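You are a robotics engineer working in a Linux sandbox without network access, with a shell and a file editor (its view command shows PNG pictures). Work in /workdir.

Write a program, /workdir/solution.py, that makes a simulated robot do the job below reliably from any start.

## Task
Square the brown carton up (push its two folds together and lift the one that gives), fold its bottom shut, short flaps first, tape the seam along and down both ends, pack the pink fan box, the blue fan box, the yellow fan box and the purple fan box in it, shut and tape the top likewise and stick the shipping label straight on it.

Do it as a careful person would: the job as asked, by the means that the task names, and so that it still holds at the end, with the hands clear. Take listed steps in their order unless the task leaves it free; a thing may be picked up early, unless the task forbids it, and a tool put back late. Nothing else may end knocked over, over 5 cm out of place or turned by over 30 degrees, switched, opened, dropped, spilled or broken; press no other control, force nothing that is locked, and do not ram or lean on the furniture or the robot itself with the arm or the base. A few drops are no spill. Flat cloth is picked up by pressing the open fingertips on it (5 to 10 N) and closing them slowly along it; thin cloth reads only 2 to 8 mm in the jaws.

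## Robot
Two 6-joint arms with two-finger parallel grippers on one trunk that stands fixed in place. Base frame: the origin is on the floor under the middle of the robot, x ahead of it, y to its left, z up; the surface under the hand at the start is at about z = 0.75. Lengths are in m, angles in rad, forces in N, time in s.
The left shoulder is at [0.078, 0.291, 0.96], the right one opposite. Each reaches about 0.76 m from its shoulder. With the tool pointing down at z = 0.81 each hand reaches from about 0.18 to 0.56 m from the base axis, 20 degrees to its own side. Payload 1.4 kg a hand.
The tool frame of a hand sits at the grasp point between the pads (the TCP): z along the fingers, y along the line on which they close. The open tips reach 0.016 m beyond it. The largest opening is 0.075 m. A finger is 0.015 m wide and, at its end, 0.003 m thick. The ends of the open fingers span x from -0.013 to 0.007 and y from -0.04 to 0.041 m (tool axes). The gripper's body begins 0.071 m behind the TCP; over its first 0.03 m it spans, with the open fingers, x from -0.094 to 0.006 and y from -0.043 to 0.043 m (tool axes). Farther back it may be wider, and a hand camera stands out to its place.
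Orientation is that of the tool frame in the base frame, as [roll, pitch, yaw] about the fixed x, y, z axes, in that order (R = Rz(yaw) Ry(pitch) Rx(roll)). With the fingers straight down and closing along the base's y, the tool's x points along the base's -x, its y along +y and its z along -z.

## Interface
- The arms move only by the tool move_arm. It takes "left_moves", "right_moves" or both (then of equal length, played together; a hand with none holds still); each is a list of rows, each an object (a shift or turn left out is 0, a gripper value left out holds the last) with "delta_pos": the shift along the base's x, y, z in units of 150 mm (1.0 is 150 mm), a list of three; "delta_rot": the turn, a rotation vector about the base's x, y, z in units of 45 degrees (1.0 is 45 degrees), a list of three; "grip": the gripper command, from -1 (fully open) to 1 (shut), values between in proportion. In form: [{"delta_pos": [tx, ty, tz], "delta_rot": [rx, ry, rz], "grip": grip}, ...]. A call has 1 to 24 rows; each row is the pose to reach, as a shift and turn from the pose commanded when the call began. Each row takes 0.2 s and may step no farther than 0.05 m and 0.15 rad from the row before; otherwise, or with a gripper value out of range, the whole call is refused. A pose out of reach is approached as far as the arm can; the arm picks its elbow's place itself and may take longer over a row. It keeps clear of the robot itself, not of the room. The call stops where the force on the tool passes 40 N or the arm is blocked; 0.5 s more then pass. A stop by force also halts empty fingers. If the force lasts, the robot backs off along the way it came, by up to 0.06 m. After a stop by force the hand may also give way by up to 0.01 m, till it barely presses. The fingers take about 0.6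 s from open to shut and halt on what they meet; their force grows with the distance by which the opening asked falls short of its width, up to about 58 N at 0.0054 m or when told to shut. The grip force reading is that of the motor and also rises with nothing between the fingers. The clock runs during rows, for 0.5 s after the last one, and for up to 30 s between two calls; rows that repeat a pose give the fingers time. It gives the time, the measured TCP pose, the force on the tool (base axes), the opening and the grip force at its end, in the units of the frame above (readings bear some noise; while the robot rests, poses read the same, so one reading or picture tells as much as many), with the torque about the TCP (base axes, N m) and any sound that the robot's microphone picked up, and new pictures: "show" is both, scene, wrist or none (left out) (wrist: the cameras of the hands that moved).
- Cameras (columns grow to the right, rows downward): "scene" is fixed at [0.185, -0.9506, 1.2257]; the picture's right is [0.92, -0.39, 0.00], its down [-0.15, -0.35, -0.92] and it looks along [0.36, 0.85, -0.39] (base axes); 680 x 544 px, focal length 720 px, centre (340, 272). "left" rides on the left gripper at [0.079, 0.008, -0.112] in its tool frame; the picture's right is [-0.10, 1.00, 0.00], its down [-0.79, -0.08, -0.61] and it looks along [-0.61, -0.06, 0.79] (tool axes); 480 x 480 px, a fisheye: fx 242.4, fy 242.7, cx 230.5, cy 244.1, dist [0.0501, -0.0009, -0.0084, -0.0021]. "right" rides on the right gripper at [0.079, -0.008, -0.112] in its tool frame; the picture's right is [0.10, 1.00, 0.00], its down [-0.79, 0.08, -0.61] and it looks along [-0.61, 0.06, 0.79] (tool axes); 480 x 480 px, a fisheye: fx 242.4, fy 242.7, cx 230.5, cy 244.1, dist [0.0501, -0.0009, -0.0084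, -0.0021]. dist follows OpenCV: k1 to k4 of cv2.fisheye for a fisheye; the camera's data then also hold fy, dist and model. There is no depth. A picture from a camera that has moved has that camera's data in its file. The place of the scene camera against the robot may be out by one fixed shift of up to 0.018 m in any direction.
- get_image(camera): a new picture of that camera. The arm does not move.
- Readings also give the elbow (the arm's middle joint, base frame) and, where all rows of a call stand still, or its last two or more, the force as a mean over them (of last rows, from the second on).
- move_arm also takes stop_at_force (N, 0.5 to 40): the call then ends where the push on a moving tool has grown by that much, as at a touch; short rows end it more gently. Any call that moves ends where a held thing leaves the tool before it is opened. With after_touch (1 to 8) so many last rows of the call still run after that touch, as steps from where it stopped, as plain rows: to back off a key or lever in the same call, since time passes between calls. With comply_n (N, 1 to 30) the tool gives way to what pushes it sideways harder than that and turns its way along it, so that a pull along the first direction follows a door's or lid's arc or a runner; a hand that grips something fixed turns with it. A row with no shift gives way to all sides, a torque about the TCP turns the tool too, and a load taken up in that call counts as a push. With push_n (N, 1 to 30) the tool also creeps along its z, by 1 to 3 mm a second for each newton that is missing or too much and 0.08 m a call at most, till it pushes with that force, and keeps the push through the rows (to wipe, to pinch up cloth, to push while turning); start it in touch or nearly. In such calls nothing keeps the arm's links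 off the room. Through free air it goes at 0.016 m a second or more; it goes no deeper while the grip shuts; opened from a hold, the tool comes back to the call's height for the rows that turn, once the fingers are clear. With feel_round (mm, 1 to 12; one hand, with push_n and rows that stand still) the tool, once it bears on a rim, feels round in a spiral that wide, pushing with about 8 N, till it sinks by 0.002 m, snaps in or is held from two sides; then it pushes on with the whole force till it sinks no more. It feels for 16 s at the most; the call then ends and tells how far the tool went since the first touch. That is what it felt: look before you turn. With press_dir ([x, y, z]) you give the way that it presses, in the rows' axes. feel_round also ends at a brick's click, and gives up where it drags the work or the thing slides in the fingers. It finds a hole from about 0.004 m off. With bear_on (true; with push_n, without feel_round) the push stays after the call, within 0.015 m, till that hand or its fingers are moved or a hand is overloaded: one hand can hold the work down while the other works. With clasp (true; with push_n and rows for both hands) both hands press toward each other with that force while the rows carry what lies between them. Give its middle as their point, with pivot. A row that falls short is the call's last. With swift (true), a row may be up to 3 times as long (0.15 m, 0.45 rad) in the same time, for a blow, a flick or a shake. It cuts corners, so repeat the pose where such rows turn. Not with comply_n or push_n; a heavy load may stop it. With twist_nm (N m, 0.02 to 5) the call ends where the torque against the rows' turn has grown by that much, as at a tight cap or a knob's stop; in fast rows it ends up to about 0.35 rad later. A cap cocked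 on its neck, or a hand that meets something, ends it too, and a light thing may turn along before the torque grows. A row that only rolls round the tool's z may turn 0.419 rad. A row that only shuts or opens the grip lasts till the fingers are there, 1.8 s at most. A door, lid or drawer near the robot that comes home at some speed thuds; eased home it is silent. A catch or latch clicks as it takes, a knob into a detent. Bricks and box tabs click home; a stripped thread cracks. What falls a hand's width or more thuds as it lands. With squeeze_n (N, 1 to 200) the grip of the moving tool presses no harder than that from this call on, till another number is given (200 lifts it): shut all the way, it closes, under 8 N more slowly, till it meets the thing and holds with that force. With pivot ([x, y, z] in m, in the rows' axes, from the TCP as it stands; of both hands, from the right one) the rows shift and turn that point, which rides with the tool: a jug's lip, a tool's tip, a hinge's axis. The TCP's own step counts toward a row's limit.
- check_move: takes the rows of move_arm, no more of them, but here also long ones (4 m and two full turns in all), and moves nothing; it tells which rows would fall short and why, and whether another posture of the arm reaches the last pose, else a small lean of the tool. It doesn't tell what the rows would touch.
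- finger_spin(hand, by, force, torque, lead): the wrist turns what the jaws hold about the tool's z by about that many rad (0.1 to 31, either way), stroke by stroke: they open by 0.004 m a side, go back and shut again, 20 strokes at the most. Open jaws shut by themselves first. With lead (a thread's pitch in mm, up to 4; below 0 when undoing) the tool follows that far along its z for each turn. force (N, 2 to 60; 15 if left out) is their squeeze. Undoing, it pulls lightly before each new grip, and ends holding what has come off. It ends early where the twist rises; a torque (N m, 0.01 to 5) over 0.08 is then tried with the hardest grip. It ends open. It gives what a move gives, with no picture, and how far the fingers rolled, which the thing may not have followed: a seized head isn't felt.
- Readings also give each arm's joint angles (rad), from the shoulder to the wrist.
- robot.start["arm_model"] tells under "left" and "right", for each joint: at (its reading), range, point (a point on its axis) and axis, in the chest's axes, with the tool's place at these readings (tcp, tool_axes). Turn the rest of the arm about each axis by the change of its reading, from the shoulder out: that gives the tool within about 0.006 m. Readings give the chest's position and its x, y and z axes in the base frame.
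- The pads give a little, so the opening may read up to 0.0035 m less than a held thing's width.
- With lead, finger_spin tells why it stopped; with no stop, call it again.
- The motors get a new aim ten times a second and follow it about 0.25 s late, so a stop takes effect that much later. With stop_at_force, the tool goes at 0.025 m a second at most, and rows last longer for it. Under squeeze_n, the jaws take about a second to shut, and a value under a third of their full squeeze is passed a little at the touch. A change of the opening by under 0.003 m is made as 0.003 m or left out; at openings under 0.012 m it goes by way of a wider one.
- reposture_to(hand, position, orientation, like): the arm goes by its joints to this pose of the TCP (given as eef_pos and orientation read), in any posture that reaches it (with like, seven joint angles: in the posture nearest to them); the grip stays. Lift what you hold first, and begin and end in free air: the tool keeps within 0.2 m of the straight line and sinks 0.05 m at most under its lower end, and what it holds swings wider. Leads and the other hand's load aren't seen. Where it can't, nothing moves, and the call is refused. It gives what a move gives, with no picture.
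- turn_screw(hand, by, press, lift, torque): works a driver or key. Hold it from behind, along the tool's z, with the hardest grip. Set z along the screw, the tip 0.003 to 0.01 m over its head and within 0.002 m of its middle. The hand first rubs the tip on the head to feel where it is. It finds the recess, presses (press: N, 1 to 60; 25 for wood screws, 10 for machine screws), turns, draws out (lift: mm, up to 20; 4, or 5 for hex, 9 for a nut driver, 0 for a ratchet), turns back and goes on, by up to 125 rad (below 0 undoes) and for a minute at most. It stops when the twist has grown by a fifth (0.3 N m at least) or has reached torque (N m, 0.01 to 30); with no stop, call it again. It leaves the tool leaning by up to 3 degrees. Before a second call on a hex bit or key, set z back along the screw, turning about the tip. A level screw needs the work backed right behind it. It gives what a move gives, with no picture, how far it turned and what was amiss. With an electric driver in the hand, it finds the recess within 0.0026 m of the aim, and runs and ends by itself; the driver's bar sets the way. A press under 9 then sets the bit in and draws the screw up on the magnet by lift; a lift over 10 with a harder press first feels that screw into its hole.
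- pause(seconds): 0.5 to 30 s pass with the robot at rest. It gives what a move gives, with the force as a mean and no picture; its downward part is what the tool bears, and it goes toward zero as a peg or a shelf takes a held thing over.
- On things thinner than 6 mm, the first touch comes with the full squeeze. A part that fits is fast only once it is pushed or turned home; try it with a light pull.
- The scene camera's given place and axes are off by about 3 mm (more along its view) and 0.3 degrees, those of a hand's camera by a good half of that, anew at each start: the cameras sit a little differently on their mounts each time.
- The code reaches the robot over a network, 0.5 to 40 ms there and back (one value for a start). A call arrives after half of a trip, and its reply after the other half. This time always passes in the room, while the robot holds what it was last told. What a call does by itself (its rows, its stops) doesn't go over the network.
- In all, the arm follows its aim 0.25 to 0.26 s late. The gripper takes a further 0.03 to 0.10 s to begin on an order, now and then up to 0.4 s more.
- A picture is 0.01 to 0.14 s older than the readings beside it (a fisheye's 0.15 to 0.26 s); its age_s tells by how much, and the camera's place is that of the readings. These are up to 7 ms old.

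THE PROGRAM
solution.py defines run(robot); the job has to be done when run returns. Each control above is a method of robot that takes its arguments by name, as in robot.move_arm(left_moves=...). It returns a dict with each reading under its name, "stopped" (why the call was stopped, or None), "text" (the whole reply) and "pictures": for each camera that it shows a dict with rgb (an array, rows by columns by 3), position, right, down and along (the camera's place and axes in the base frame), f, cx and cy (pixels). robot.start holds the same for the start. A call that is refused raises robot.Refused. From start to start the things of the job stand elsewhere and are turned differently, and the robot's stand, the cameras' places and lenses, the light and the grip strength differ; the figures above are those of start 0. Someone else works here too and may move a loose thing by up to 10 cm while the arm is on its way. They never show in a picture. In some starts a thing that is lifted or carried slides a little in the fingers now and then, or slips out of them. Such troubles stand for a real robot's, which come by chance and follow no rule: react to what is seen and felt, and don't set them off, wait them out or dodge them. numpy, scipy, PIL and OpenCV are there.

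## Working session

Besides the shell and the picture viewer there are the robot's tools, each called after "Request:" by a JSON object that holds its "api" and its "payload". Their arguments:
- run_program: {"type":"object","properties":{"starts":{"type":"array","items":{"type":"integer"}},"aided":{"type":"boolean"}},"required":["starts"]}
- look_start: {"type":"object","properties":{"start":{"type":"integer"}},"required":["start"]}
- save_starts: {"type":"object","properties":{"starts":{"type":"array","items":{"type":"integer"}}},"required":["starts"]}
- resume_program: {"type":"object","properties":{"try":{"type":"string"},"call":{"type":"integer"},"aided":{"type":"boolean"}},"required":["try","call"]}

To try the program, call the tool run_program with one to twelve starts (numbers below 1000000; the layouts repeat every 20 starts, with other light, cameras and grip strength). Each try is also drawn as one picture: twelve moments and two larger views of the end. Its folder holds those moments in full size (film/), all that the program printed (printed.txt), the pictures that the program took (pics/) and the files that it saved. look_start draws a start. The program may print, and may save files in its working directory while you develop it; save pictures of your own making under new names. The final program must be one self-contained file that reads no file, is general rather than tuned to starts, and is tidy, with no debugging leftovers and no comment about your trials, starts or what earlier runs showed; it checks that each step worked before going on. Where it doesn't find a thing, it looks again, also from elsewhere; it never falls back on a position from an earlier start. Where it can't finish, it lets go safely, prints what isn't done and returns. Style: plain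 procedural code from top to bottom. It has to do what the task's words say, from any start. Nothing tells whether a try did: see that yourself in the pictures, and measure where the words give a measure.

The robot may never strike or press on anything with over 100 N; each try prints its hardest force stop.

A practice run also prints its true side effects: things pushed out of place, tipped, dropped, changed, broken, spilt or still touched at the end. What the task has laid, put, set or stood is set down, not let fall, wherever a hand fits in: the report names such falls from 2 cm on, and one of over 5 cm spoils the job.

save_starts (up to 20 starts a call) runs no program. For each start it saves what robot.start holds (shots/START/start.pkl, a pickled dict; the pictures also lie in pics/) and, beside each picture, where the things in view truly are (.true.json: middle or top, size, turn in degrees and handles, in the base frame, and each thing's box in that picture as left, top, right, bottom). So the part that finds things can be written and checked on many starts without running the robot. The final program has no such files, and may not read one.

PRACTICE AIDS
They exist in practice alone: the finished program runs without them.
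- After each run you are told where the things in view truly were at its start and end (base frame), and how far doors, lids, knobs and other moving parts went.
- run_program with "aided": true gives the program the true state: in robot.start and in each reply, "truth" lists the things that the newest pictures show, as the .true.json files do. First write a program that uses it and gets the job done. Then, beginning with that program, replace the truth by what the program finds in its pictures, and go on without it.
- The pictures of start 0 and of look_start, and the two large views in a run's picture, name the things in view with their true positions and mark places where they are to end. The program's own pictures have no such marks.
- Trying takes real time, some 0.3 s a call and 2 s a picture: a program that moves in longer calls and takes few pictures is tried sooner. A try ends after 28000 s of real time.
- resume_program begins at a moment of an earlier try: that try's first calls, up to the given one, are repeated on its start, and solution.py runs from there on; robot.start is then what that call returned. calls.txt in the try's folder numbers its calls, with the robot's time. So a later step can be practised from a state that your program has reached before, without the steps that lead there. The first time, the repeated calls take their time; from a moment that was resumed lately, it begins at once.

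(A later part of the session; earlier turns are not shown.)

```bash
cd /workdir; cat parts/p0_head.py parts/p1_arm.py
```

```text
"""Erects a flat carton, tapes its bottom, packs four fan boxes, tapes its top and labels it.

Lengths are in m and forces in N. Joint angles are in rad, all other angles in degrees.
A pose is (position, axes); the pose of a hand is that of the point between its fingertips.
"""
from itertools import product
from types import SimpleNamespace as Record

import cv2
import numpy as np
from scipy import sparse
from scipy.spatial.transform import Rotation

HANDS = ('left', 'right')
SIDE = {'left': 1, 'right': -1}
OTHER = {'left': 'right', 'right': 'left'}
TABLE = .75
UP = np.array([0, 0, 1.])
NONE = np.zeros(3)
DOWN = np.diag([-1., 1, -1])

BOX = np.array([.125, .05, .04])
FEEDER = np.array([.118, .12, .075])
FLAT_TOP = .013

link = Record(robot=None, reply=None, rows_per_call=24, heard='', work=None, gun_home=None, label_spot=None)
arms = {}
things = {}


class Stuck(Exception):
    """A step cannot be finished."""


def attempts(what, count=6):
    """Counts the tries at a step, and gives up after the last one."""
    yield from range(count)
    raise Stuck('failed to ' + what)


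# ---------------------------------------------------------------- geometry

def vec(*values):
    return np.array(values, float)


def unit(v):
    return np.asarray(v, float) / np.linalg.norm(v, axis=-1, keepdims=True)


def turned(rotation_vector):
    return cv2.Rodrigues(np.asarray(rotation_vector, float))[0]


def turn_of(R):
    return Rotation.from_matrix(R).as_rotvec()


def sin(angle):
    return np.sin(np.radians(angle))


def cos(angle):
    return np.cos(np.radians(angle))


def Rx(angle):
    c, s = cos(angle), sin(angle)
    return np.array([[1, 0, 0], [0, c, -s], [0, s, c]])


def Ry(angle):
    c, s = cos(angle), sin(angle)
    return np.array([[c, 0, s], [0, 1, 0], [-s, 0, c]])


def Rz(angle):
    c, s = cos(angle), sin(angle)
    return np.array([[c, -s, 0], [s, c, 0], [0, 0, 1]])


def heading(v):
    return np.degrees(np.arctan2(v[1], v[0]))


def wrapped(angle, period=360):
    return (angle + period / 2) % period - period / 2


def shifted(pose, shift):
    return (pose[0] + shift, *pose[1:])


def block(centre, R, size):
    return np.asarray(centre, float), R, np.asarray(size, float) / 2


# ---------------------------------------------------------------- the arms: kinematics and shape

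SHOULDER = {'left': vec(.06, .3, .96), 'right': vec(.06, -.3, .96)}
UPPER, FORE, FORE_BEND, WRIST = .264, .2523, .2402, .0739
TIP = vec(-.001, 0, .016)
HAND = vec(.0442, 0, .1665) + TIP
LOW = vec(-2.5, -1.536, .035, -1.536, -1.536, -2.059)
HIGH = vec(2.5, 2.059, 3.054, 1.536, 1.536, 2.059)
STIFFNESS = vec(80, 80, 80, 10, 10, 10)
MOST_GIVE = .17
SWEEP = vec(.4, .4, .35, .25, .2, .12)
LENS = {hand: vec(.079, .008 * SIDE[hand], -.112) - TIP for hand in HANDS}
WIDEST = .075
APART = .035

FINGER = np.array([(x, thick / 2, z, thick / 2 + .001)
                   for z, back, thick in ((-.003, -.009, .004), (-.016, -.014, .008), (-.031, -.024, .011),
                                          (-.046, -.036, .015), (-.061, -.052, .019), (-.078, -.082, .022))
                   for x in np.linspace(back, .008 - thick / 2, 2 + int(-back / .025))])
BODY = np.array([(x, y, -.098, .012) for x in (-.069, -.043, -.017) for y in (-.032, .032)]
                + [(-.043, 0, z, .031) for z in (-.121, -.151, -.1825)]
                + [(x, 0, -.134, .01) for x in (0, .025, .05)] + [(.089, 0, -.138, .022)])
FINGERTIPS = np.r_[np.tile(FINGER[:, 2] > -.02, 2), np.zeros(len(BODY) + 17, bool)]
BETWEEN_FINGERS = Record(balls=FINGER * [1, 0, 1, 1])
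FIXED = [block([0, 0, .835], np.eye(3), [.33, .86, .07]), block([-.04, 0, 1.2], np.eye(3), [.08, .08, .8])]
TABLE_TOP = block([.6, 0, TABLE - .05], np.eye(3), [1, 3, .1])


def joints_for(hand, p, R):
    """Joint angles for one pose or a stack of poses, and the room (rad) left to the nearest limit."""
    w = p - R @ HAND - SHOULDER[hand]
    yaw = np.arctan2(w[..., 1], w[..., 0])
    c, s = np.cos(yaw)[..., None], np.sin(yaw)[..., None]
    out, side = c * R[..., 0, :] + s * R[..., 1, :], c * R[..., 1, :] - s * R[..., 0, :]
    dip = np.arctan2(-R[..., 2, 2], out[..., 2])
    off_axis = np.hypot(w[..., 0], w[..., 1])
    r = off_axis - .02 - WRIST * np.cos(dip)
    z = w[..., 2] + WRIST * np.sin(dip)
    d = np.hypot(r, z)
    lift = np.pi / 2 - np.arctan2(z, r) - np.arccos(np.clip((UPPER ** 2 + d * d - FORE ** 2) / (2 * UPPER * d), -1, 1))
    elbow = np.pi + FORE_BEND - np.arccos(np.clip((UPPER ** 2 + FORE ** 2 - d * d) / (2 * UPPER * FORE), -1, 1))
    q = np.stack([yaw, lift, elbow, dip + np.pi / 2 - lift - elbow, np.arcsin(np.clip(side[..., 2], -1, 1)),
                  np.arctan2(side[..., 0], side[..., 1])], -1)
    return q, np.minimum(np.minimum(q - LOW, HIGH - q).min(-1), np.minimum(UPPER + FORE - d, off_axis - .09) * 10)


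def hand_at(hand, q):
    """The pose for joint angles, and the Jacobian (rows: shift, turn)."""
    yaw, lift, elbow, pitch, swing, roll = q
    out, side = vec(np.cos(yaw), np.sin(yaw), 0), vec(-np.sin(yaw), np.cos(yaw), 0)
    angles = vec(lift, lift + elbow - FORE_BEND, lift + elbow + pitch, lift + elbow + pitch + np.pi / 2)[:, None]
    upper, fore, ahead, under = np.sin(angles) * out + np.cos(angles) * UP
    joints = SHOULDER[hand] + np.cumsum([NONE, .02 * out, UPPER * upper, FORE * fore, WRIST * ahead, NONE], axis=0)
    z = np.cos(swing) * ahead + np.sin(swing) * side
    across = np.cos(swing) * side - np.sin(swing) * ahead
    R = np.array([np.cos(roll) * under + np.sin(roll) * across, np.cos(roll) * across - np.sin(roll) * under, z]).T
    p = joints[-1] + R @ HAND
    axes = np.array([UP, side, side, side, -under, z])
    return p, R, np.vstack([np.cross(axes, p - joints).T, axes.T])


def own_weight(q):
    """The torque that the arm's weight puts on each joint."""
    lift, elbow, pitch, swing = q[1:5]
    ahead = lift + elbow + pitch
    wrist = (.855 + .574 * np.cos(swing)) * np.sin(ahead)
    fore = wrist + 4.54 * np.sin(lift + elbow - FORE_BEND)
    return vec(0, fore + 7.46 * np.sin(lift), fore, wrist, .574 * np.sin(swing) * np.cos(ahead), 0)


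def error_terms(torque):
    """What the joint readings miss grows with these terms: an offset, flex and backlash."""
    return np.array([np.ones(6), torque, np.tanh(torque / .2)])


def arm_shape(hand, q, opening, load=None):
    """Balls (x, y, z, radius) of the load, fingers, hand, forearm and upper arm for each row of joint angles."""
    yaw, lift, elbow, pitch, swing, roll = np.atleast_2d(q).T[:, :, None]
    out = np.cos(yaw) * [1, 0, 0] + np.sin(yaw) * [0, 1, 0]
    side = np.cos(yaw) * [0, 1, 0] - np.sin(yaw) * [1, 0, 0]

    def way(angle):
        return np.sin(angle) * out + np.cos(angle) * UP

    root = SHOULDER[hand] + .02 * out
    fore_end = root + UPPER * way(lift) + FORE * way(lift + elbow - FORE_BEND)
    ahead, under = way(lift + elbow + pitch), way(lift + elbow + pitch + np.pi / 2)
    z = np.cos(swing) * ahead + np.sin(swing) * side
    across = np.cos(swing) * side - np.sin(swing) * ahead
    axes = np.stack([np.cos(roll) * under + np.sin(roll) * across, np.cos(roll) * across - np.sin(roll) * under, z], 1)
    own = np.vstack([np.zeros((0, 4)) if load is None else load.balls]
                    + [(FINGER + [0, opening / 2, 0, 0]) * [1, s, 1, 1] for s in (-1, 1)] + [BODY])
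    wrist = fore_end + WRIST * ahead
    at = np.concatenate([wrist[:, None] + (own[:, :3] + HAND) @ axes,
                         np.stack([wrist - .05 * under, wrist - .04 * ahead - .02 * under, fore_end], 1),
                         fore_end[:, None] - np.linspace(.045, .245, 6)[:, None] * way(lift + elbow)[:, None],
                         root[:, None] + np.linspace(UPPER, 0, 7)[:, None] * way(lift)[:, None],
                         (root - .02 * out - .05 * UP)[:, None]], 1)
    radius = np.r_[own[:, 3], .033, .03, .037, [.033] * 6, [.038] * 7, .045]
    return np.concatenate([at, np.broadcast_to(radius[:, None], at.shape[:2] + (1,))], 2)


def gap_to_blocks(balls, blocks):
    gap = np.ones(balls.shape[:-2])
    for centre, R, half in blocks:
        d = np.abs((balls[..., :3] - centre) @ R) - half
        outside = np.sqrt((np.maximum(d, 0) ** 2).sum(-1)) + np.minimum(d.max(-1), 0)
        gap = np.minimum(gap, (outside - balls[..., 3]).min(-1))
    return gap


def gap_between(a, b):
    square = ((a[..., :3] ** 2).sum(-1)[..., :, None] + (b[..., :3] ** 2).sum(-1)[..., None, :]
              - 2 * a[..., :3] @ np.swapaxes(b[..., :3], -1, -2))
    return (np.sqrt(np.maximum(square, 0)) - a[..., :, None, 3] - b[..., None, :, 3]).min((-1, -2))


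def gap_to_robot(balls):
    """The gap between an arm and its own links or the trunk."""
    return np.min([gap_to_blocks(balls[:, :-2], FIXED), gap_between(balls[:, :-17], balls[:, -8:]),
                   gap_between(balls[:, :-24], balls[:, -14:-8]) + .01,
                   gap_between(balls[:, -18:-17], balls[:, -14:-8]) + .015], axis=0)


# ---------------------------------------------------------------- the arms: readings and moves

def reading(hand):
    R = Rotation.from_euler('xyz', link.reply[hand + '_orientation']).as_matrix()
    return np.array(link.reply[hand + '_eef_pos']), R


def strained(hand):
    """The joint angles as read, and the torques that the world puts on the joints."""
    tcp, R = reading(hand)
    q = joints_for(hand, tcp + R @ TIP, R)[0]
    force = felt(hand)
    moment = link.reply[hand + '_moment'] - np.cross(R @ TIP, force)
    return q, hand_at(hand, q)[2].T @ np.r_[force, moment] * (np.linalg.norm(force) > 2)


def read_joints(hand):
    """The joint angles as read, and the terms of their error."""
    q, torque = strained(hand)
    return q, error_terms(own_weight(q) + torque)


def corrected(hand, q, terms):
    """The true pose for joint readings, and the Jacobian."""
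    arm = arms[hand]
    p, R, J = hand_at(hand, q + (arm.errors * terms).sum(0))
    tilt = turned(arm.base[3:])
    return SHOULDER[hand] + arm.base[:3] + tilt @ (p - SHOULDER[hand]), tilt @ R, J


def pose(hand):
    return corrected(hand, *read_joints(hand))[:2]


def felt(hand):
    return np.array(link.reply[hand + '_force'], float)


def jaws(hand):
    return link.reply[hand + '_gripper_width']


def holds(hand, load):
    return .7 * load.width <= jaws(hand) < load.width + .006


def shape_now(hand):
    return arm_shape(hand, joints_for(hand, *pose(hand))[0], jaws(hand), arms[hand].load)


def resync(hand):
    """Works out what a hand is commanded to do from where it is and what it feels."""
    arm = arms[hand]
    q, torque = strained(hand)
    p, R, _ = hand_at(hand, q - torque / STIFFNESS)
    force = -felt(hand) * torque.any() - (arm.load.weight if arm.load else 0) * UP
    arm.sent, arm.goal, arm.trim = (p - R @ TIP, R), (*pose(hand), force), NONE


def connect(robot):
    link.robot, link.reply, link.rows_per_call = robot, robot.start, 24
    things.clear()
    for hand in HANDS:
        arms[hand] = Record(errors=USUAL_ERRORS.copy(), base=USUAL_BASE, mount=np.zeros(6), load=None, taken=None)
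        resync(hand)


def aim(hand, p, R, force):
    """The TCP pose to command so that the soft arm stands at a pose, bears its load and exerts a force."""
    arm = arms[hand]
    back = turned(-arm.base[3:])
    q = joints_for(hand, SHOULDER[hand] + back @ (p + arm.trim - SHOULDER[hand] - arm.base[:3]), back @ R)[0]
    wrench = np.r_[force, NONE]
    if arm.load:
        lift = arm.load.weight * UP
        wrench = np.r_[force + lift, np.cross(R @ arm.load.point, force) + np.cross(R @ arm.load.centre, lift)]
    torque = hand_at(hand, q)[2].T @ wrench
    torque = torque / max(1, abs(torque / STIFFNESS).max() / MOST_GIVE)
    q = q + torque / STIFFNESS - (arm.errors * error_terms(own_weight(q) - torque)).sum(0)
    p, R, _ = hand_at(hand, np.clip(q, LOW + .01, HIGH - .01))
    return p - R @ TIP, R


def commanded_shape(hand, p, R, force=NONE):
    """The arm as it would stand if nothing held it back; the robot keeps these shapes of its arms apart."""
    tcp, R = aim(hand, p, R, force)
    return arm_shape(hand, joints_for(hand, tcp + R @ TIP, R)[0], .02)[0]


def presses(hand):
    return arms[hand].goal[2][2] < -7.5


def room_taken(hand):
    """The balls that the other arm has to keep clear of."""
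    if presses(hand):
        return np.vstack([shape_now(hand)[0], commanded_shape(hand, *arms[hand].goal) + [0, 0, 0, .015]])
    return shape_now(hand)[0]


def recover(halted, moved):
    """A stop slackens the arms. A hand that was only holding something down presses on it again."""
    pressing = {hand: arms[hand].goal for hand in halted if hand not in moved and presses(hand)}
    wait(1)
    for hand in halted:
        resync(hand)
    if pressing:
        move(.006, **pressing)


def send(goals, grip=None, show=None, **options):
    """Plays rows of (position, axes, force) for each hand. Tells whether they all ran."""
    count, batch = len(next(iter(goals.values()))), link.rows_per_call
    for first in range(0, count, batch):
        call, last = dict(options), {}
        for hand, rows in goals.items():
            p0, R0 = arms[hand].sent
            aims = [aim(hand, *row) for row in rows[first:first + batch]]
            jaw = {'grip': float(np.clip(1 - 2 * grip[hand] / WIDEST, -1, 1))} if hand in (grip or {}) else {}
            call[hand + '_moves'] = [dict(jaw, delta_pos=((p - p0) / .15).tolist(),
                                          delta_rot=(turn_of(R @ R0.T) / (np.pi / 4)).tolist()) for p, R in aims]
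            last[hand] = aims[-1], rows[first:first + batch][-1]
        if show and first + batch >= count:
            call['show'] = show
        try:
            link.reply = link.robot.move_arm(**call)
        except link.robot.Refused as refusal:
            print('A move was refused:', refusal)
            say('!! REFUSED', refusal)  # dev
            recover(list(goals), goals)
            return False
        link.heard += link.reply.get('heard') or ''
        for hand in goals:
            arms[hand].sent, arms[hand].goal = last[hand]
        short = [line for line in link.reply['text'].split('\n') if 'out of reach' in line]
        halted = [hand for hand in HANDS if link.reply['stopped'] or any(line.startswith(hand) for line in short)]
        for hand in HANDS:
            if arms[hand].load and not holds(hand, arms[hand].load):
                arms[hand].load = None
                halted.append(hand)
        if halted:
            recover(halted, goals)
            return False
    return True


def blend(a, b, share):
    return a[0] + (b[0] - a[0]) * share, turned(turn_of(b[1] @ a[1].T) * share) @ a[1], a[2] + (b[2] - a[2]) * share


def stride(a, b, step):
    """The length of the row from one pose to the next, as a share of what is allowed."""
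    return max(np.linalg.norm(b[0] - a[0]) / step, np.linalg.norm(turn_of(b[1] @ a[1].T)) / min(.145, .03 + step * 3))


def move(step=.03, hold=0, grip=None, show=None, squeeze=None, **ways):
    """Moves the named hands together along straight lines through poses, each with an optional force to exert."""
    ways = {hand: way if isinstance(way, list) else [way] for hand, way in ways.items()}
    ways = {hand: [arms[hand].goal] + [(*goal, NONE)[:3] for goal in way] for hand, way in ways.items()}
    for hand, way in ways.items():
        if any(joints_for(hand, p, R)[1] < -.15 for p, R, _ in way[1:]):
            raise Stuck('the %s hand cannot reach that far' % hand)
    rows, sent = {hand: [] for hand in ways}, {hand: arms[hand].sent for hand in ways}
    for leg in range(len(next(iter(ways.values()))) - 1):
        count = 1
        while True:
            part = {hand: [blend(*way[leg:leg + 2], (i + 1) / count) for i in range(count)] for hand, way in ways.items()}
            aims = {hand: [aim(hand, *row) for row in [ways[hand][leg]] + part[hand]] for hand in ways}
            longest = max(stride(a, b, step) for line in aims.values() for a, b in zip(line, line[1:]))
            if longest <= 1 and all(stride(sent[hand], aims[hand][1], .049) <= 1 for hand in ways) or count > 200:
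                break
            count = max(count + 1, int(np.ceil(count * longest)))
        for hand in ways:
            rows[hand] += part[hand]
            sent[hand] = aims[hand][-1]
    rows = {hand: line + line[-1:] * hold for hand, line in rows.items()}
    return send(rows, grip, show, **({'squeeze_n': squeeze} if squeeze else {}))


def set_jaws(squeeze=None, **openings):
    return move(grip=openings, squeeze=squeeze, **{hand: arms[hand].goal for hand in openings})


def wait(seconds):
    link.reply = link.robot.pause(seconds=seconds)


def settle(*hands):
    """Makes up for what hands in free air have come to rest off their goals."""
    for _ in range(3):
        off = {hand: arms[hand].goal[0] - pose(hand)[0] for hand in hands}
        off = {hand: miss for hand, miss in off.items() if .0015 < np.linalg.norm(miss) < .02}
        if not off:
            return
        for hand in off:
            arms[hand].trim = np.clip(arms[hand].trim + off[hand] * .8, -.01, .01)
        move(**{hand: arms[hand].goal for hand in off})


def behind(hand, goal=None):
    return np.linalg.norm((goal or arms[hand].goal)[0] - pose(hand)[0])


def route(hand, goal, blocks, opening):
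    """A clear way to a pose as rows of joint angles, found by growing two random trees toward each other."""
    ends = np.array([joints_for(hand, *end[:2])[0] for end in (arms[hand].goal, goal)])
    neighbour = room_taken(OTHER[hand])

    def gaps(q):
        balls = arm_shape(hand, q, opening, arms[hand].load or BETWEEN_FINGERS)
        wrist_out = np.sin(q[:, 1:4].cumsum(1) - [0, FORE_BEND, 0]) @ [UPPER, FORE, WRIST]
        return np.min([gap_to_blocks(balls, blocks + [TABLE_TOP]), gap_between(balls, neighbour) - .015,
                       gap_to_robot(balls) + .008, wrist_out - .07], axis=0)

    def line(a, b):
        return np.linspace(a, b, int(np.linalg.norm((b - a) * SWEEP) / .015) + 2)

    def clear(a, b):
        q = line(a, b)
        away = np.linalg.norm((q[:, None] - ends) * SWEEP, axis=2)
        return (gaps(q) > np.minimum(room, (at_ends + .15 * away).min(1) - .004)).all()

    at_ends, room = gaps(ends), .02
    if clear(*ends):
        return line(*ends)
    chance = np.random.default_rng(0)
    trees, found = [[[ends[0]]], [[ends[1]]]], []
    for n in range(2000):
        room = room if found else np.interp(n, [300, 1500], [.02, .004])
        mine, theirs = trees[n % 2], trees[1 - n % 2]
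        way = mine[int(len(mine) * chance.random() ** 2)]
        q = way[-1] + (ends[1 - n % 2] - way[-1]) * chance.random() / 2
        q = q + chance.normal(0, chance.choice([.02, .05, .09]), 6) / SWEEP
        q = np.clip(q, LOW + [0, 0, .5, .08, .15, .08], HIGH - [0, 0, .1, .08, .15, .08])
        if clear(way[-1], q):
            mine.append(way + [q])
            for rest in sorted(theirs, key=lambda other: np.linalg.norm((other[-1] - q) * SWEEP))[:3]:
                if clear(q, rest[-1]):
                    found.append((mine[-1] + rest[::-1])[::1 - 2 * (n % 2)])
        if len(found) > 12:
            break
    if not found:
        raise Stuck('there is no clear way for the %s hand' % hand)
    best = min(found, key=lambda way: np.linalg.norm(np.diff(way, axis=0) * SWEEP, axis=1).sum())
    return np.vstack([best[:1]] + [line(a, b)[1:] for a, b in zip(best, best[1:])])


def travel(hand, goal, opening=None, step=.04, blocks=None):
    """Takes a hand through free air to a pose, around all that is known to stand about. It halts if its load slips."""
    load = arms[hand].load
    for _ in attempts('move the %s arm' % hand, 4):
        q = route(hand, goal, obstacles() if blocks is None else blocks, max(jaws(hand), opening or 0))
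        fine = [(*hand_at(hand, a + (b - a) * s)[:2], NONE) for a, b in zip(q, q[1:]) for s in (0, .33, .67)]
        fine.append((*goal[:2], NONE))
        rows = [blend(arms[hand].goal, fine[0], share) for share in (.2, .4, .6, .8) if arms[hand].goal[2].any()] + fine[:1]
        for now, then in zip(fine[1:], fine[2:]):
            if stride(rows[-1], then, step) > .95:
                rows.append(now)
        if send({hand: rows + fine[-1:]}, None if opening is None else {hand: opening}):
            if load or behind(hand) < .02:
                return
            recover([hand], [hand])
        if arms[hand].load is not load:
            return


def take_places(*choices):
    """Takes hands to their first poses, one after the other. Where the second stands in the way, it goes aside first."""
    if len(choices) > 1 and gap_between(choices[0].balls[0], shape_now(choices[1].hand)[0]) < APART + .02:
        rest(choices[1].hand)
    for choice in choices:
        travel(choice.hand, choice.poses[0], opening=max(choice.opening, .002))


def option(hand, poses, blocks, opening=0., load=None, **details):
    """One way of using a hand: its poses, its balls in them, and the room (m) that they leave it."""
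    q, room = joints_for(hand, np.array([p[0] for p in poses]), np.array([p[1] for p in poses]))
    choice = Record(hand=hand, poses=poses, opening=opening, room=(room.min() - .04) / 8, balls=None, bonus=0)
    vars(choice).update(details)
    if choice.room > 0:
        choice.balls = balls = arm_shape(hand, q, opening, load)
        choice.room = min(choice.room, gap_to_blocks(balls, blocks).min(), gap_to_blocks(balls[:, -30:], [TABLE_TOP]).min())
    if choice.room > 0:
        wrist = gap_to_blocks(balls[:, -17:-16], blocks + [TABLE_TOP]).min() - .015
        choice.room = min(choice.room, wrist, gap_to_robot(balls).min())
    return choice


def merit(choice):
    return min(choice.room, .03) + choice.bonus


def ranked(choices):
    return sorted((choice for choice in choices if choice.room > 0), key=merit, reverse=True)


def pairings(lefts, rights, most=40):
    """Ways of using both hands at once that keep the arms apart."""
    pairs = []
    for left, right in product(ranked(lefts)[:most], ranked(rights)[:most]):
        both = min(len(left.poses), len(right.poses))
        apart = gap_between(left.balls[:both, -30:], right.balls[:both, -30:]).min() - APART
        pairs.append(Record(left=left, right=right, room=min(left.room, right.room, apart),
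                            bonus=left.bonus + right.bonus + (min(left.room, .03) + min(right.room, .03)) / 10))
    return pairs


def best_of(choices, what):
    for choice in ranked(choices):
        return choice
    raise Stuck('there is no room to ' + what)
```

```bash
cd /workdir; cat parts/p4_things.py parts/p8_tape.py
```

```text
# ---------------------------------------------------------------- the things on the table

REST = {'left': (50, -25, 125, 45, 0, 0), 'right': (-35, -25, 125, 45, 0, 0)}
TOUR = {'left': [(35, 35, 95, 80, -40, -30), (15, 35, 90, 55, -60, -80), (45, 50, 55, 15, -70, 35),
                 (-60, 60, 60, -40, 35, -60), (-45, 45, 55, 70, 35, 90), (-60, -35, 110, 60, 10, 55),
                 (-35, -20, 100, 75, 20, -90), (0, -30, 150, 45, -60, -105), (45, 0, 160, -40, -75, 95)],
        'right': [(60, -20, 110, 75, -25, 105), (35, -20, 110, 75, -20, -90), (60, 5, 125, 30, -50, -105),
                  (55, 30, 95, 75, -45, -40), (60, 50, 50, 35, -65, 95), (-15, 40, 70, 75, 50, -105),
                  (-40, -5, 105, 65, 20, 0), (-40, 10, 130, 55, 60, 75), (-45, 10, 150, -75, 20, -40)]}
BOXES = ('pink', 'blue', 'yellow', 'purple')
FLAT = vec(.272, .416, .011)
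LABEL = vec(.114, .076, 0)
ROLL_AT, HANDLE_AT, HANDLE = vec(-.105, .059, 0), vec(-.235, .034, 0), vec(.13, .022, .034)
ROLL = .053
GUN_HEIGHT = TABLE + .029
GUN_COLOURS = ('red', 'orange')
AROUND_BOX, AROUND_HANDLE = .072, .05


def obstacles(*but):
    return [b for name, thing in things.items() if name not in but for b in thing.blocks]


def rest(*hands):
    for hand in hands:
        travel(hand, hand_at(hand, np.radians(REST[hand]))[:2])


def box_at(x, y, angle, z=TABLE + BOX[2] / 2):
    return Record(at=vec(x, y, z), place=vec(x, y, angle), R=Rz(angle), blocks=[block([x, y, z], Rz(angle), BOX)])


def gun_at(at, R):
    """The gun's origin is the middle of its roller; its x runs from the handle to there, its y toward the roll."""
    parts = ((ROLL_AT, [.1, .1, .058]), ([-.03, .01, 0], [.085, .05, .058]), (HANDLE_AT, HANDLE))
    return Record(at=at, R=R, place=vec(*(at + R @ HANDLE_AT)[:2], heading(R[:, 0])),
                  blocks=[block(at + R @ centre, R, size) for centre, size in parts])


def gun_lying(x, y, angle):
    """The gun on its side, with the middle of its handle at x, y."""
    return gun_at(vec(x, y, GUN_HEIGHT) - Rz(angle) @ HANDLE_AT, Rz(angle))


def gun_bodies(gun):
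    tail = block(gun.at + gun.R @ [-.055, -.004, 0], gun.R @ Rz(-10), [.11, .003, .048])
    return [solid(gun.blocks[2]), solid(tail), drum(gun.at + gun.R @ ROLL_AT, gun.R, ROLL, .05)]


def label_at(x, y, angle):
    """The label on its feeder; its x points away from the end that hangs over."""
    at, R = vec(x, y, TABLE + FEEDER[2]), Rz(angle)
    return Record(at=at, R=R, place=vec(x, y, angle),
                  blocks=[block(at + R @ [.027, 0, -FEEDER[2] / 2], R, FEEDER), block(at, R, LABEL)])


def flat_at(x, y, angle):
    angle = wrapped(angle, 180)
    return Record(at=vec(x, y, TABLE), place=vec(x, y, angle), R=Rz(angle),
                  blocks=[block([x, y, TABLE + .0065], Rz(angle), FLAT)])


def leaflet_block(foot, middle, angle=0, width=.44):
    R = Rz(angle) @ Ry(30)
    return block(vec(foot, middle, TABLE) + R @ [.1, 0, .153], R, [.2, width, .306])


def box_evidence(view, colour):
    """Print and glare on a box hardly count against it. Overexposed, the blue one looks cyan."""
    cyan = (view.rgb[..., 1:].min(-1) > 225) & (view.rgb[..., 2] > 245) & (view.rgb[..., 0] < .82 * view.rgb[..., 1])
    image = np.where(cyan & (colour == 'blue'), np.float32(1), evidence(view, [colour]))
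    image = cv2.morphologyEx(image, cv2.MORPH_CLOSE, np.ones((5, 5)))
    return np.where(view.rgb.max(-1) > 230, np.maximum(image, -.3), image)


def find_box(colour, views, known):
    images = [box_evidence(view, colour) for view in views]
    z = things[colour].at[2] if known else TABLE + BOX[2] / 2
    start = spot_from_above(views, images, BOX[:2], z + .01, known)
    x, match = fit(lambda x: [solid(box_at(*x, z).blocks[0])], [start] + known, [.006, .006, 6], views, images)
    return box_at(*x, z), match


def find_flat(views, known):
    images = [evidence(view, ['brown']) for view in views]
    start = spot_from_above(views, images, FLAT[:2], TABLE + FLAT_TOP, known)
    x, match = fit(lambda x: [solid(block(flat_at(*x).at + Rz(x[2]) @ (FLAT * [u, v, 0] + .0065 * UP), Rz(x[2]), FLAT / [2, 3, 1]))
                              for u, v in product((-.25, .25), (-1 / 3, 0, 1 / 3))], [start] + known, [.004, .004, 2],
                   views, images)
    return flat_at(*x), match


def find_gun(views, known):
    images = [evidence(view, GUN_COLOURS) for view in views]
    roll = np.r_[spot_from_above(views, images, (.08, .08), GUN_HEIGHT + .02, known)[:2], 0]
    start = max((vec(*(roll + Rz(angle) @ (HANDLE_AT - ROLL_AT))[:2], angle) for angle in range(-180, 180, 8)),
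                key=lambda x: covered(views, images, gun_bodies(gun_lying(*x))))
    x, match = fit(lambda x: gun_bodies(gun_lying(*x)), [start] + known, [.006, .006, 4], views, images)
    return gun_lying(*x), match


def whiteness(view):
    """1 where a pixel is much lighter than the table, -1 where it is not, and 0 on the leaflet."""
    light = np.log(cv2.GaussianBlur(view.rgb.min(-1).astype(np.float32), (0, 0), .7) + 3)
    light = cv2.morphologyEx(light, cv2.MORPH_CLOSE, np.ones((5, 5))) - arms[view.hand].light
    score = np.clip((light - .25) * 5, -1, 1)
    score = np.where(hidden(view), np.maximum(score, 0), score)
    return np.float32(score * (1 - silhouette(view, [solid(things['leaflet'].blocks[0])])))


def find_label(views, known):
    images = [whiteness(view) for view in views]
    start = spot_from_above(views, images, LABEL[:2], TABLE + FEEDER[2], known)
    x, match = fit(lambda x: [solid(label_at(*x).blocks[1])], [start] + known, [.004, .004, 4], views, images)
    return label_at(*x), match


def find_leaflet(spots):
    """The leaning board with the instructions, from the many spots on its print."""
    spots = spots[(abs(spots - [.8, .05, .92]) < [.3, .4, .08]).all(1)]
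    foot = spots[:, 0] - (spots[:, 2] - TABLE) * np.tan(np.radians(30))
    on = abs(foot - np.median(foot)) < .025
    slope, base = np.polyfit(spots[on, 1], foot[on], 1)
    middle = np.percentile(spots[on, 1], [2, 98]).mean() - .005
    return Record(blocks=[leaflet_block(base + slope * middle - .003, middle, -np.degrees(slope))])


def find_table(views):
    """The table's near and left edges: beyond them lies the green floor. The next work place is at its right end."""
    xs, ys = np.arange(.16, .56, .005), np.arange(-.5, .5, .005)
    grid = np.stack(np.meshgrid(xs, ys, [TABLE], indexing='ij'), -1)[:, :, 0]
    votes, floor = [], np.float32(TINTS['floor'])
    for view in views:
        tint = cv2.blur(tint_of(view.rgb) - arms[view.hand].grey, (3, 3))
        share = tint @ floor / (floor @ floor)
        lit = np.log(view.rgb.min(-1) + 3.) > arms[view.hand].light - .6
        score = np.where(lit | (np.linalg.norm(tint, axis=-1) > .3), 1, 0) - 2. * (abs(share - 1.1) < .6) * (abs(tint @ [.54, -.84]) < .12)
        votes.append(sampled(view, np.float32(score * ~hidden(view)), grid))
    plan = np.sum(votes, 0) / (np.abs(votes).sum(0) + .5) - .2
    total = plan[::-1].cumsum(0)[::-1].cumsum(1)
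    near, left = np.unravel_index(total.argmax(), total.shape)
    corner, next_place = vec(xs[near], ys[left], TABLE), (([.1, -1.19, 0], [.3, .4, .03]), ([.585, -1.18, 0], [.7, .4, .3]))
    return Record(near=corner[0], left=corner[1], blocks=[block(corner + at, np.eye(3), size) for at, size in next_place])


def survey():
    """Looks all over the table with both hands, calibrates the arms and finds the things."""
    things['unknown'] = Record(blocks=[block([.6, 0, .79], np.eye(3), [.9, 1.3, .1]), leaflet_block(.54, 0, width=1.2),
                                       block([.6, -.9, TABLE], np.eye(3), [1, .6, .3])])
    rest(*HANDS)
    views = []
    for hand in HANDS:
        for angles in TOUR[hand]:
            travel(hand, hand_at(hand, np.radians(angles))[:2])
            views += snap(hand)
        rest(hand)
    spots = calibrate(views)
    level(spots, views)
    keep('survey', views, spots)  # dev
    take_stock(views, spots)


def take_stock(views, spots):
    learn_grey(views)
    things.clear()
    things.update(leaflet=find_leaflet(spots), table=find_table(views))
    sought = BOXES + ('carton', 'gun', 'label')
    for _ in attempts('find everything'):
        found = {name: find(name, views, []) for name in sought}
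        things.update({name: thing for name, (thing, _) in found.items()})
        sought = [name for name, (_, sure) in found.items() if not sure]
        if not sought:
            break
        views += look_around(surroundings(things[sought[0]]), 65, views[-2:])[2:]
    link.gun_home = things['gun']
    rest(*HANDS)


def surroundings(thing):
    return thing.blocks[0][0] + CORNERS * [.1, .1, 0]


def find(name, views, known):
    """Where a thing lies on the table, and whether the views show it beyond doubt."""
    if name in BOXES:
        thing, match = find_box(name, views, known)
    else:
        thing, match = {'carton': find_flat, 'gun': find_gun, 'label': find_label}[name](views, known)
    thing.match = match  # dev
    return thing, match > (.25 if name in BOXES else .5)


def find_again(name, hand):
    """Finds a thing anew: from where the hand is, or else from elsewhere."""
    views, before = snap(hand), things[name]
    for _ in attempts('find the ' + name + ' box' * (name in BOXES), 5):
        thing, sure = find(name, views, [before.place])
        keep(name, views); say('again', name, len(views), '%.2f' % thing.match, I((thing.place - before.place) * [1000, 1000, 1]))  # dev
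        if sure and (len(views) > 1 or np.linalg.norm(thing.at - before.at) < .015):
            things[name] = thing
            return thing
        views += look(hand, surroundings(before), views, 65)


def find_loose_things():
    for name in BOXES + ('gun',):
        if name in things:
            find_again(name, 'left' if things[name].at[1] > 0 else 'right')


# ---------------------------------------------------------------- picking up and setting down

def load_of(grasp, balls, weight, centre, width):
    """A thing as the hand bears it, from the hand's pose in the thing's own axes."""
    p, R = grasp
    return Record(grasp=grasp, balls=np.c_[(balls[:, :3] - p) @ R, balls[:, 3]], weight=weight, centre=(centre - p) @ R,
                  point=-p @ R, width=width)


def holding(load, at, R):
    """The pose of a hand whose load has this pose."""
    return at + R @ load.grasp[0], R @ load.grasp[1]


def grasp_option(hand, load, spots, blocks, opening):
    """Gripping a thing, or letting it go, at each of these spots."""
    poses = [holding(load, spot.at + height * UP, spot.R) for spot in spots for height in (.07, 0)]
    return option(hand, poses, blocks, opening, grip=load, spots=spots)


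def fetch(name, choice, goal):
    """Picks a thing up and takes the hand to a goal. That fails where the thing has been moved, or slips."""
    before, hand, load = things[name], choice.hand, choice.grip
    travel(hand, choice.poses[0], opening=choice.opening)
    settle(hand)
    thing = find_again(name, hand)
    if name in BOXES:
        thing = box_at(*thing.at[:2], before.place[2] + wrapped(thing.place[2] - before.place[2], 180))
    above = holding(load, thing.at + .07 * UP, thing.R)
    if stride(above, arms[hand].goal, .02) > 1:
        return False
    move(**{hand: above})
    move(.008, **{hand: holding(load, thing.at, thing.R)})
    settle(hand)
    say('pick', name, I(pose(hand)[0] - arms[hand].goal[0], 1000), I(felt(hand)), I(choice.room, 1000))  # dev
    if behind(hand) < .007:
        set_jaws(squeeze=25 if name in BOXES else 200, **{hand: 0})
    if not holds(hand, load):
        set_jaws(**{hand: choice.opening})
        move(.02, **{hand: above})
        return False
    arms[hand].load, arms[hand].taken = load, Record(name=name, spot=thing, grip=load, opening=choice.opening)
    del things[name]
    move(.012, **{hand: above})
    return bring(hand, goal)


def bring(hand, goal):
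    if arms[hand].load:
        travel(hand, goal, step=.025)
        settle(hand)
    return still_holds(hand)


def still_holds(hand):
    """Tells whether a hand has kept what it took, and if not, finds where that has fallen."""
    if arms[hand].load:
        return True
    (p, R), name = pose(hand), arms[hand].taken.name
    things[name], arms[hand].taken = (box_at if name in BOXES else gun_lying)(*p[:2], heading(R[:, 0])), None
    move(.02, **{hand: (vec(*p[:2], max(p[2], TABLE + .08)), R)})
    find_again(name, hand)
    return False


def release(hand, spot, opening):
    things[arms[hand].taken.name] = spot
    arms[hand].load = arms[hand].taken = None
    set_jaws(**{hand: opening})


def set_down(hand, spot):
    """Lowers a thing that hangs over a spot on the table, and lets it go."""
    taken = arms[hand].taken
    move(.008, **{hand: holding(taken.grip, spot.at - .003 * UP, spot.R)})
    say('down', taken.name, I(spot.place * [1000, 1000, 1]), I(pose(hand)[0] - arms[hand].goal[0], 1000), I(felt(hand)))  # dev
    if still_holds(hand):
        arms[hand].load = None
        move(**{hand: pose(hand)})
        release(hand, spot, taken.opening)
        move(.02, **{hand: holding(taken.grip, spot.at + .07 * UP, spot.R)})
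        find_again(taken.name, hand)


def put_back(hand):
    """Sets what a hand holds down where it was picked up."""
    taken = arms[hand].taken
    if bring(hand, holding(taken.grip, taken.spot.at + .07 * UP, taken.spot.R)):
        set_down(hand, taken.spot)


def gap_of(some, others):
    """The gap between two sets of blocks."""
    return min(gap_to_blocks(np.pad(np.vstack([solid(shape) for shape in a]), [(0, 0), (0, 1)]), b)
               for a, b in ((some, others), (others, some)))


def room_for(thing, blocks):
    """The gap between a thing on the table and these blocks or the table's edges."""
    table, (x, y, _) = things['table'], thing.blocks[0][0]
    edge = min(x - table.near - .04, table.left - .025 - y)
    return min(edge, gap_of(thing.blocks, blocks)) if edge > 0 else edge


def opened():
    return hasattr(things.get('carton'), 'plates')


def reserved():
    """The room that the work on the carton takes and, while it lies flat, that of the hands at its folds."""
    carton, (x, y, yaw) = things['carton'], link.work
    zones = [block([x, y, TABLE], Rz(yaw + turn), [.23, .32, .2]) for turn in (0, 20)]
    if not opened():
        zones.append(block(carton.at, carton.R, [.07, FLAT[1] + .12, .2]))
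    return zones


def relocate(name, choice):
    if fetch(name, choice, choice.poses[2]):
        set_down(choice.hand, choice.spots[1])


# ---------------------------------------------------------------- the tape gun

ROLLER = .0125
GUN_BALLS = np.array([(x, y, z, .013) for x, y in ((0, 0), (-.012, .015), (-.04, 0), (-.07, 0)) for z in (-.016, .016)]
                     + [(*(ROLL_AT + .027 * Rz(angle)[:, 0]), .03) for angle in range(0, 360, 60)]
                     + [(x, .034, 0, .017) for x in (-.22, -.255, -.29)])


def gun_load(lean, turn, tilt=0):
    R = Rx(-tilt) @ Ry(-lean) @ Rz(turn) @ DOWN
    pads = vec(-.187, .034, -.004) if turn else vec(-.205 + lean / 2000, .034, 0)
    return Record(lean=lean, **vars(load_of((pads + R @ TIP, R), GUN_BALLS, 4.3, vec(-.12, .05, 0), HANDLE[1])))


def gun_over(carton, y, z, slope, x=0.):
    """The gun with its roller y along the seam and z over the shut flaps, and its handle rising at a slope."""
    return carton.at + carton.R @ [x, y, HINGE[FAR] + .002 + z], carton.R @ Rz(-90) @ Ry(slope) @ Rx(90)


END = HALF[1] + .002 + ROLLER
TAIL = .052
TAPE_WAY = ((-END - .008, -TAIL, 87), (-END - .02, .025, 85), (-.05, ROLLER, 70), (0, ROLLER, 55), (.05, ROLLER, 46),
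            (.1, ROLLER, 38), (END, ROLLER, 36), (END, -TAIL, 36), (END, -TAIL, 58), (END + .015, -TAIL, 36))


def gun_grasps(turn, spots):
    blocks = obstacles('gun')
    options = [grasp_option('right', gun_load(lean, turn), spots, blocks, AROUND_HANDLE)
               for lean in ((20, 14) if turn else (25, 15, 5))]
    if turn or ranked(options):
        return options
    return [grasp_option('right', gun_load(lean, 0, tilt), spots, blocks, AROUND_HANDLE) for lean, tilt in ((25, 14), (-3, 0))]


def parking_spot(gun, places, turns):
    """The best of these places to move the gun to, where the hand can then take it with each of these turns."""
    blocks, spots = obstacles('gun') + reserved(), []
    for place in places:
        spot = gun_lying(*place)
        spot.room, spot.bonus = room_for(spot, blocks), -spot.at[1] / 20
        for turn, where in [(turn, [spot]) for turn in turns] + [(0, [gun, spot])]:
            if spot.room > 0:
                spot.room = min(spot.room, max(choice.room for choice in gun_grasps(turn, where)))
        spots.append(spot)
    return best_of(spots, 'move the gun')


def move_gun(spot):
    relocate('gun', best_of(gun_grasps(0, [things['gun'], spot]), 'grip the gun'))


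def ready_gun():
    """Turns the gun on the table till the hand can take it the other way round, as taping needs."""
    for _ in attempts('turn the gun'):
        gun = things['gun']
        if gap_of(gun.blocks, reserved()) > -.01 and ranked(gun_grasps(180, [gun])):
            return
        move_gun(parking_spot(gun, product(np.arange(.22, .52, .02), np.arange(-.68, -.42, .02), range(30, 91, 10)), [180]))


def lean_on_gun(expected):
    """The gun may sag between the pads. How far the hand leans on it then shows in the size of the roll."""
    view, = snap('right')
    view.balls = view.balls[:0]

    def roll_face(x):
        p, grasp = gun_load(x[0], 180).grasp
        R = view.tool[1] @ grasp.T
        return [drum(view.tool[0] + R @ (ROLL_AT + [x[1], x[2], .025] - p), R, ROLL, 0)]

    x, match = fit(roll_face, [vec(expected, 0, 0)], [3, .003, .002], [view], [evidence(view, GUN_COLOURS)])
    keep('inhand', [view]); say('lean', expected, I(x * [1, 1000, 1000]), '%.2f' % match, true_gun())  # dev
    return x[0] if match > .8 and abs(x[0] - expected) > 3 else expected


def take_gun():
    """Brings the gun to the carton's right end. Where it has slid in the fingers, it is laid down and taken anew."""
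    for tries in attempts('take the gun'):
        ready_gun()
        choice = best_of(gun_grasps(180, [things['gun']]), 'grip the gun')
        if fetch('gun', choice, holding(choice.grip, *gun_over(things['carton'], *TAPE_WAY[1]))):
            lean = lean_on_gun(choice.grip.lean)
            arms['right'].load = arms['right'].taken.grip = gun_load(lean, 180)
            if abs(lean - choice.grip.lean) < 10 + 3 * tries:
                return
            put_back('right')


def gun_hand(*place):
    return holding(arms['right'].taken.grip, *gun_over(things['carton'], *place))


def roll(*steps, pace=.008):
    """Moves the gun through (y, z, slope, push along the seam, push down)."""
    way = [(*gun_hand(y, z, slope), things['carton'].R @ [0, along, -down]) for y, z, slope, along, down in steps]
    if arms['right'].load:
        move(pace, right=way)
    if not arms['right'].load or behind('right', way[-1]) > .035:
        raise Stuck('the gun is off its way')
    lag(I(np.array(steps[-1]) * [1000, 1000, 1, 1, 1]), true_gun())  # dev


def roll_on_end(side, slope, start, stop):
    """Rolls up or down an end wall, again and harder unless tape is heard to come off the roll."""
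    for tries in attempts('make the tape stick', 3):
        push = -side * (5.5 + tries)
        roll((side * END, start, slope, 0, 0))
        if behind('right') > .01:
            settle('right')
        roll((side * END, start, slope, push, 0))
        link.heard = ''
        roll((side * END, stop, slope, push, .5 + side))
        if 'rip' in link.heard:
            return


def holding_options():
    """The left fingertips on the far flap, where they steady the carton and let the gun pass, and the arm is stiff."""
    carton, load = things['carton'], arms['right'].load
    gun = option('right', [gun_hand(*place) for place in TAPE_WAY[2:]], [], load.width, load)
    passing = np.array([commanded_shape('right', *at) for at in gun.poses])
    for along, turn, lean, twist in product((-.02, .01, .03, .055, .085), (-123, -131, -140, -150), (44, 52, 60, 68), (0, 30, 60)):
        at = carton.at + carton.R @ [.066, along, HINGE[FAR] + .008], carton.R @ Rz(turn) @ Ry(-lean) @ Rz(twist) @ DOWN
        choice = option('left', [shifted(at, .025 * UP), at, (*at, -12 * UP)], obstacles('carton'))
        if choice.room > 0:
            choice.room = min(choice.room, gap_between(choice.balls[1], gun.balls).min(),
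                              gap_between(commanded_shape('left', *choice.poses[2]), passing).min() - APART)
            give = np.linalg.norm(aim('left', *choice.poses[2])[0] - aim('left', *at, NONE)[0])
            choice.bonus = -2 * max(give - .085, 0) - .6 * max(along, 0)
            choice.hold = I(along, 1000), turn, lean, twist, I(give, 1000)  # dev
            yield choice


def steady_carton():
    """The left hand leaves the seam to the gun and presses on the far flap."""
    hold = best_of(holding_options(), 'steady the carton')
    say('hold', hold.hold, I(hold.room, 1000))  # dev
    move(.015, left=[arms['left'].goal[:2], shifted(arms['left'].goal[:2], things['carton'].R @ [0, .025, .02])])
    lag('off')  # dev
    move(.015, grip={'left': .002}, left=hold.poses[0])
    for tries in attempts('steady the carton', 3):
        if all(move(.01, left=(*hold.poses[1], -force * UP)) for force in (0, 6, 12 - 2 * tries)):
            return


def tape_seam():
    """Rolls the tape up the right end, along the seam and down the left end, and tips the gun there to cut it."""
    roll((*TAPE_WAY[0], 0, 0))
    roll_on_end(-1, 87, -TAIL, -.012)
    roll((-END - .002, -.008, 87, 0, 0), (-END - .002, .025, 82, 0, 0), (-END + .025, .025, 70, 0, 0),
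         (-END + .025, ROLLER, 70, 0, 0), (-END + .025, ROLLER, 70, 0, 3), pace=.011)
    roll((-END + .025, ROLLER, 70, 0, 9), (-END + .035, ROLLER, 73, 0, 9))
    steady_carton()
    roll((-.05, ROLLER, 70, 0, 8), (0, ROLLER, 55, 0, 7), (END - .021, ROLLER, 38, 0, 7))
    roll((END - .019, ROLLER, 38, 0, 0), (END + .004, ROLLER, 38, 0, 0), (END + .004, -.02, 36, 0, 0))
    roll_on_end(1, 36, -.02, -TAIL)
    for slope in (45, 55, 62):
        roll((END + max(0, .024 * sin(slope) - .011 * cos(slope) - ROLLER), -TAIL, slope, -4, 1))
    roll((END + .004, -TAIL, 55, 0, 0), (*TAPE_WAY[-1], 0, 0))


def lay_gun_down():
    move(.015, left=[arms['left'].goal[:2], shifted(arms['left'].goal[:2], .03 * UP)])
    move(.015, right=gun_hand(END + .015, .03, 55, -.055))
    lag('free')  # dev
    put_back('right')


def taped(views, points):
    """The share of the points at which some view shows tape."""
    return np.any([sampled(view, cv2.dilate(evidence(view, ['orange']), np.ones((5, 5))), points) > .3 for view in views], 0).mean()


def check_tape():
    """Looks for the tape along the seam and down both ends of the carton."""
    def strip(ys, depths):
        return carton.at + np.array(list(product((-.008, .008), ys, HINGE[FAR] - depths))) @ carton.R.T

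    views = see_carton()
    carton = things['carton']
    link.robot.get_image(camera='scene'); say('tape seam', I(taped(views, strip(np.linspace(-.11, .11, 16), vec(-.002))), 100))  # dev
    if taped(views, strip(np.linspace(-.11, .11, 16), vec(-.002))) < .85:
        raise Stuck('the tape does not cover the seam')
    for hand in HANDS:
        end, views = strip([SIDE[hand] * (HALF[1] + .002)], np.linspace(.006, .034, 8)), []
        for _ in attempts('tape the %s end of the carton' % hand, 3):
            views += look(hand, strip(SIDE[hand] * vec(.04, .12), vec(0, .03)), views, 45, SIDE[hand] * carton.R[:, 1])
            keep('taped', views, end); say('tape', hand, I(taped(views, end), 100))  # dev
            if taped(views, end) > .8:
                break


def seal():
    """Tapes the flaps that the left hand holds down. Where it has had to let go, they are folded again first."""
    if not presses('left'):
        to_work(6)
        fold_long_flaps()
    see_carton()
    take_gun()
    tape_seam()
    lay_gun_down()
    check_tape()


def put_gun_back():
    home = link.gun_home.place
    for _ in attempts('put the gun back'):
        gun = things['gun']
        if np.linalg.norm(gun.blocks[0][0] - link.gun_home.blocks[0][0]) < .035 and abs(wrapped(gun.place[2] - home[2])) < 22:
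            return
        spots = []
        for x, y, turn in product((0, -.02, .02), (0, -.02, .02), (0, -10, 10, -20, 20)):
            spot = gun_lying(*(link.gun_home.blocks[0][0] + Rz(home[2] + turn) @ (HANDLE_AT - ROLL_AT))[:2] + [x, y], home[2] + turn)
            spot.room = min(max(choice.room for choice in gun_grasps(0, [gun, spot])), gap_of(spot.blocks, obstacles('gun')), .01)
            spot.bonus = -np.hypot(x, y) / 5 - abs(turn) / 3000
            spots.append(spot)
        move_gun(best_of(spots, 'put the gun back'))
```

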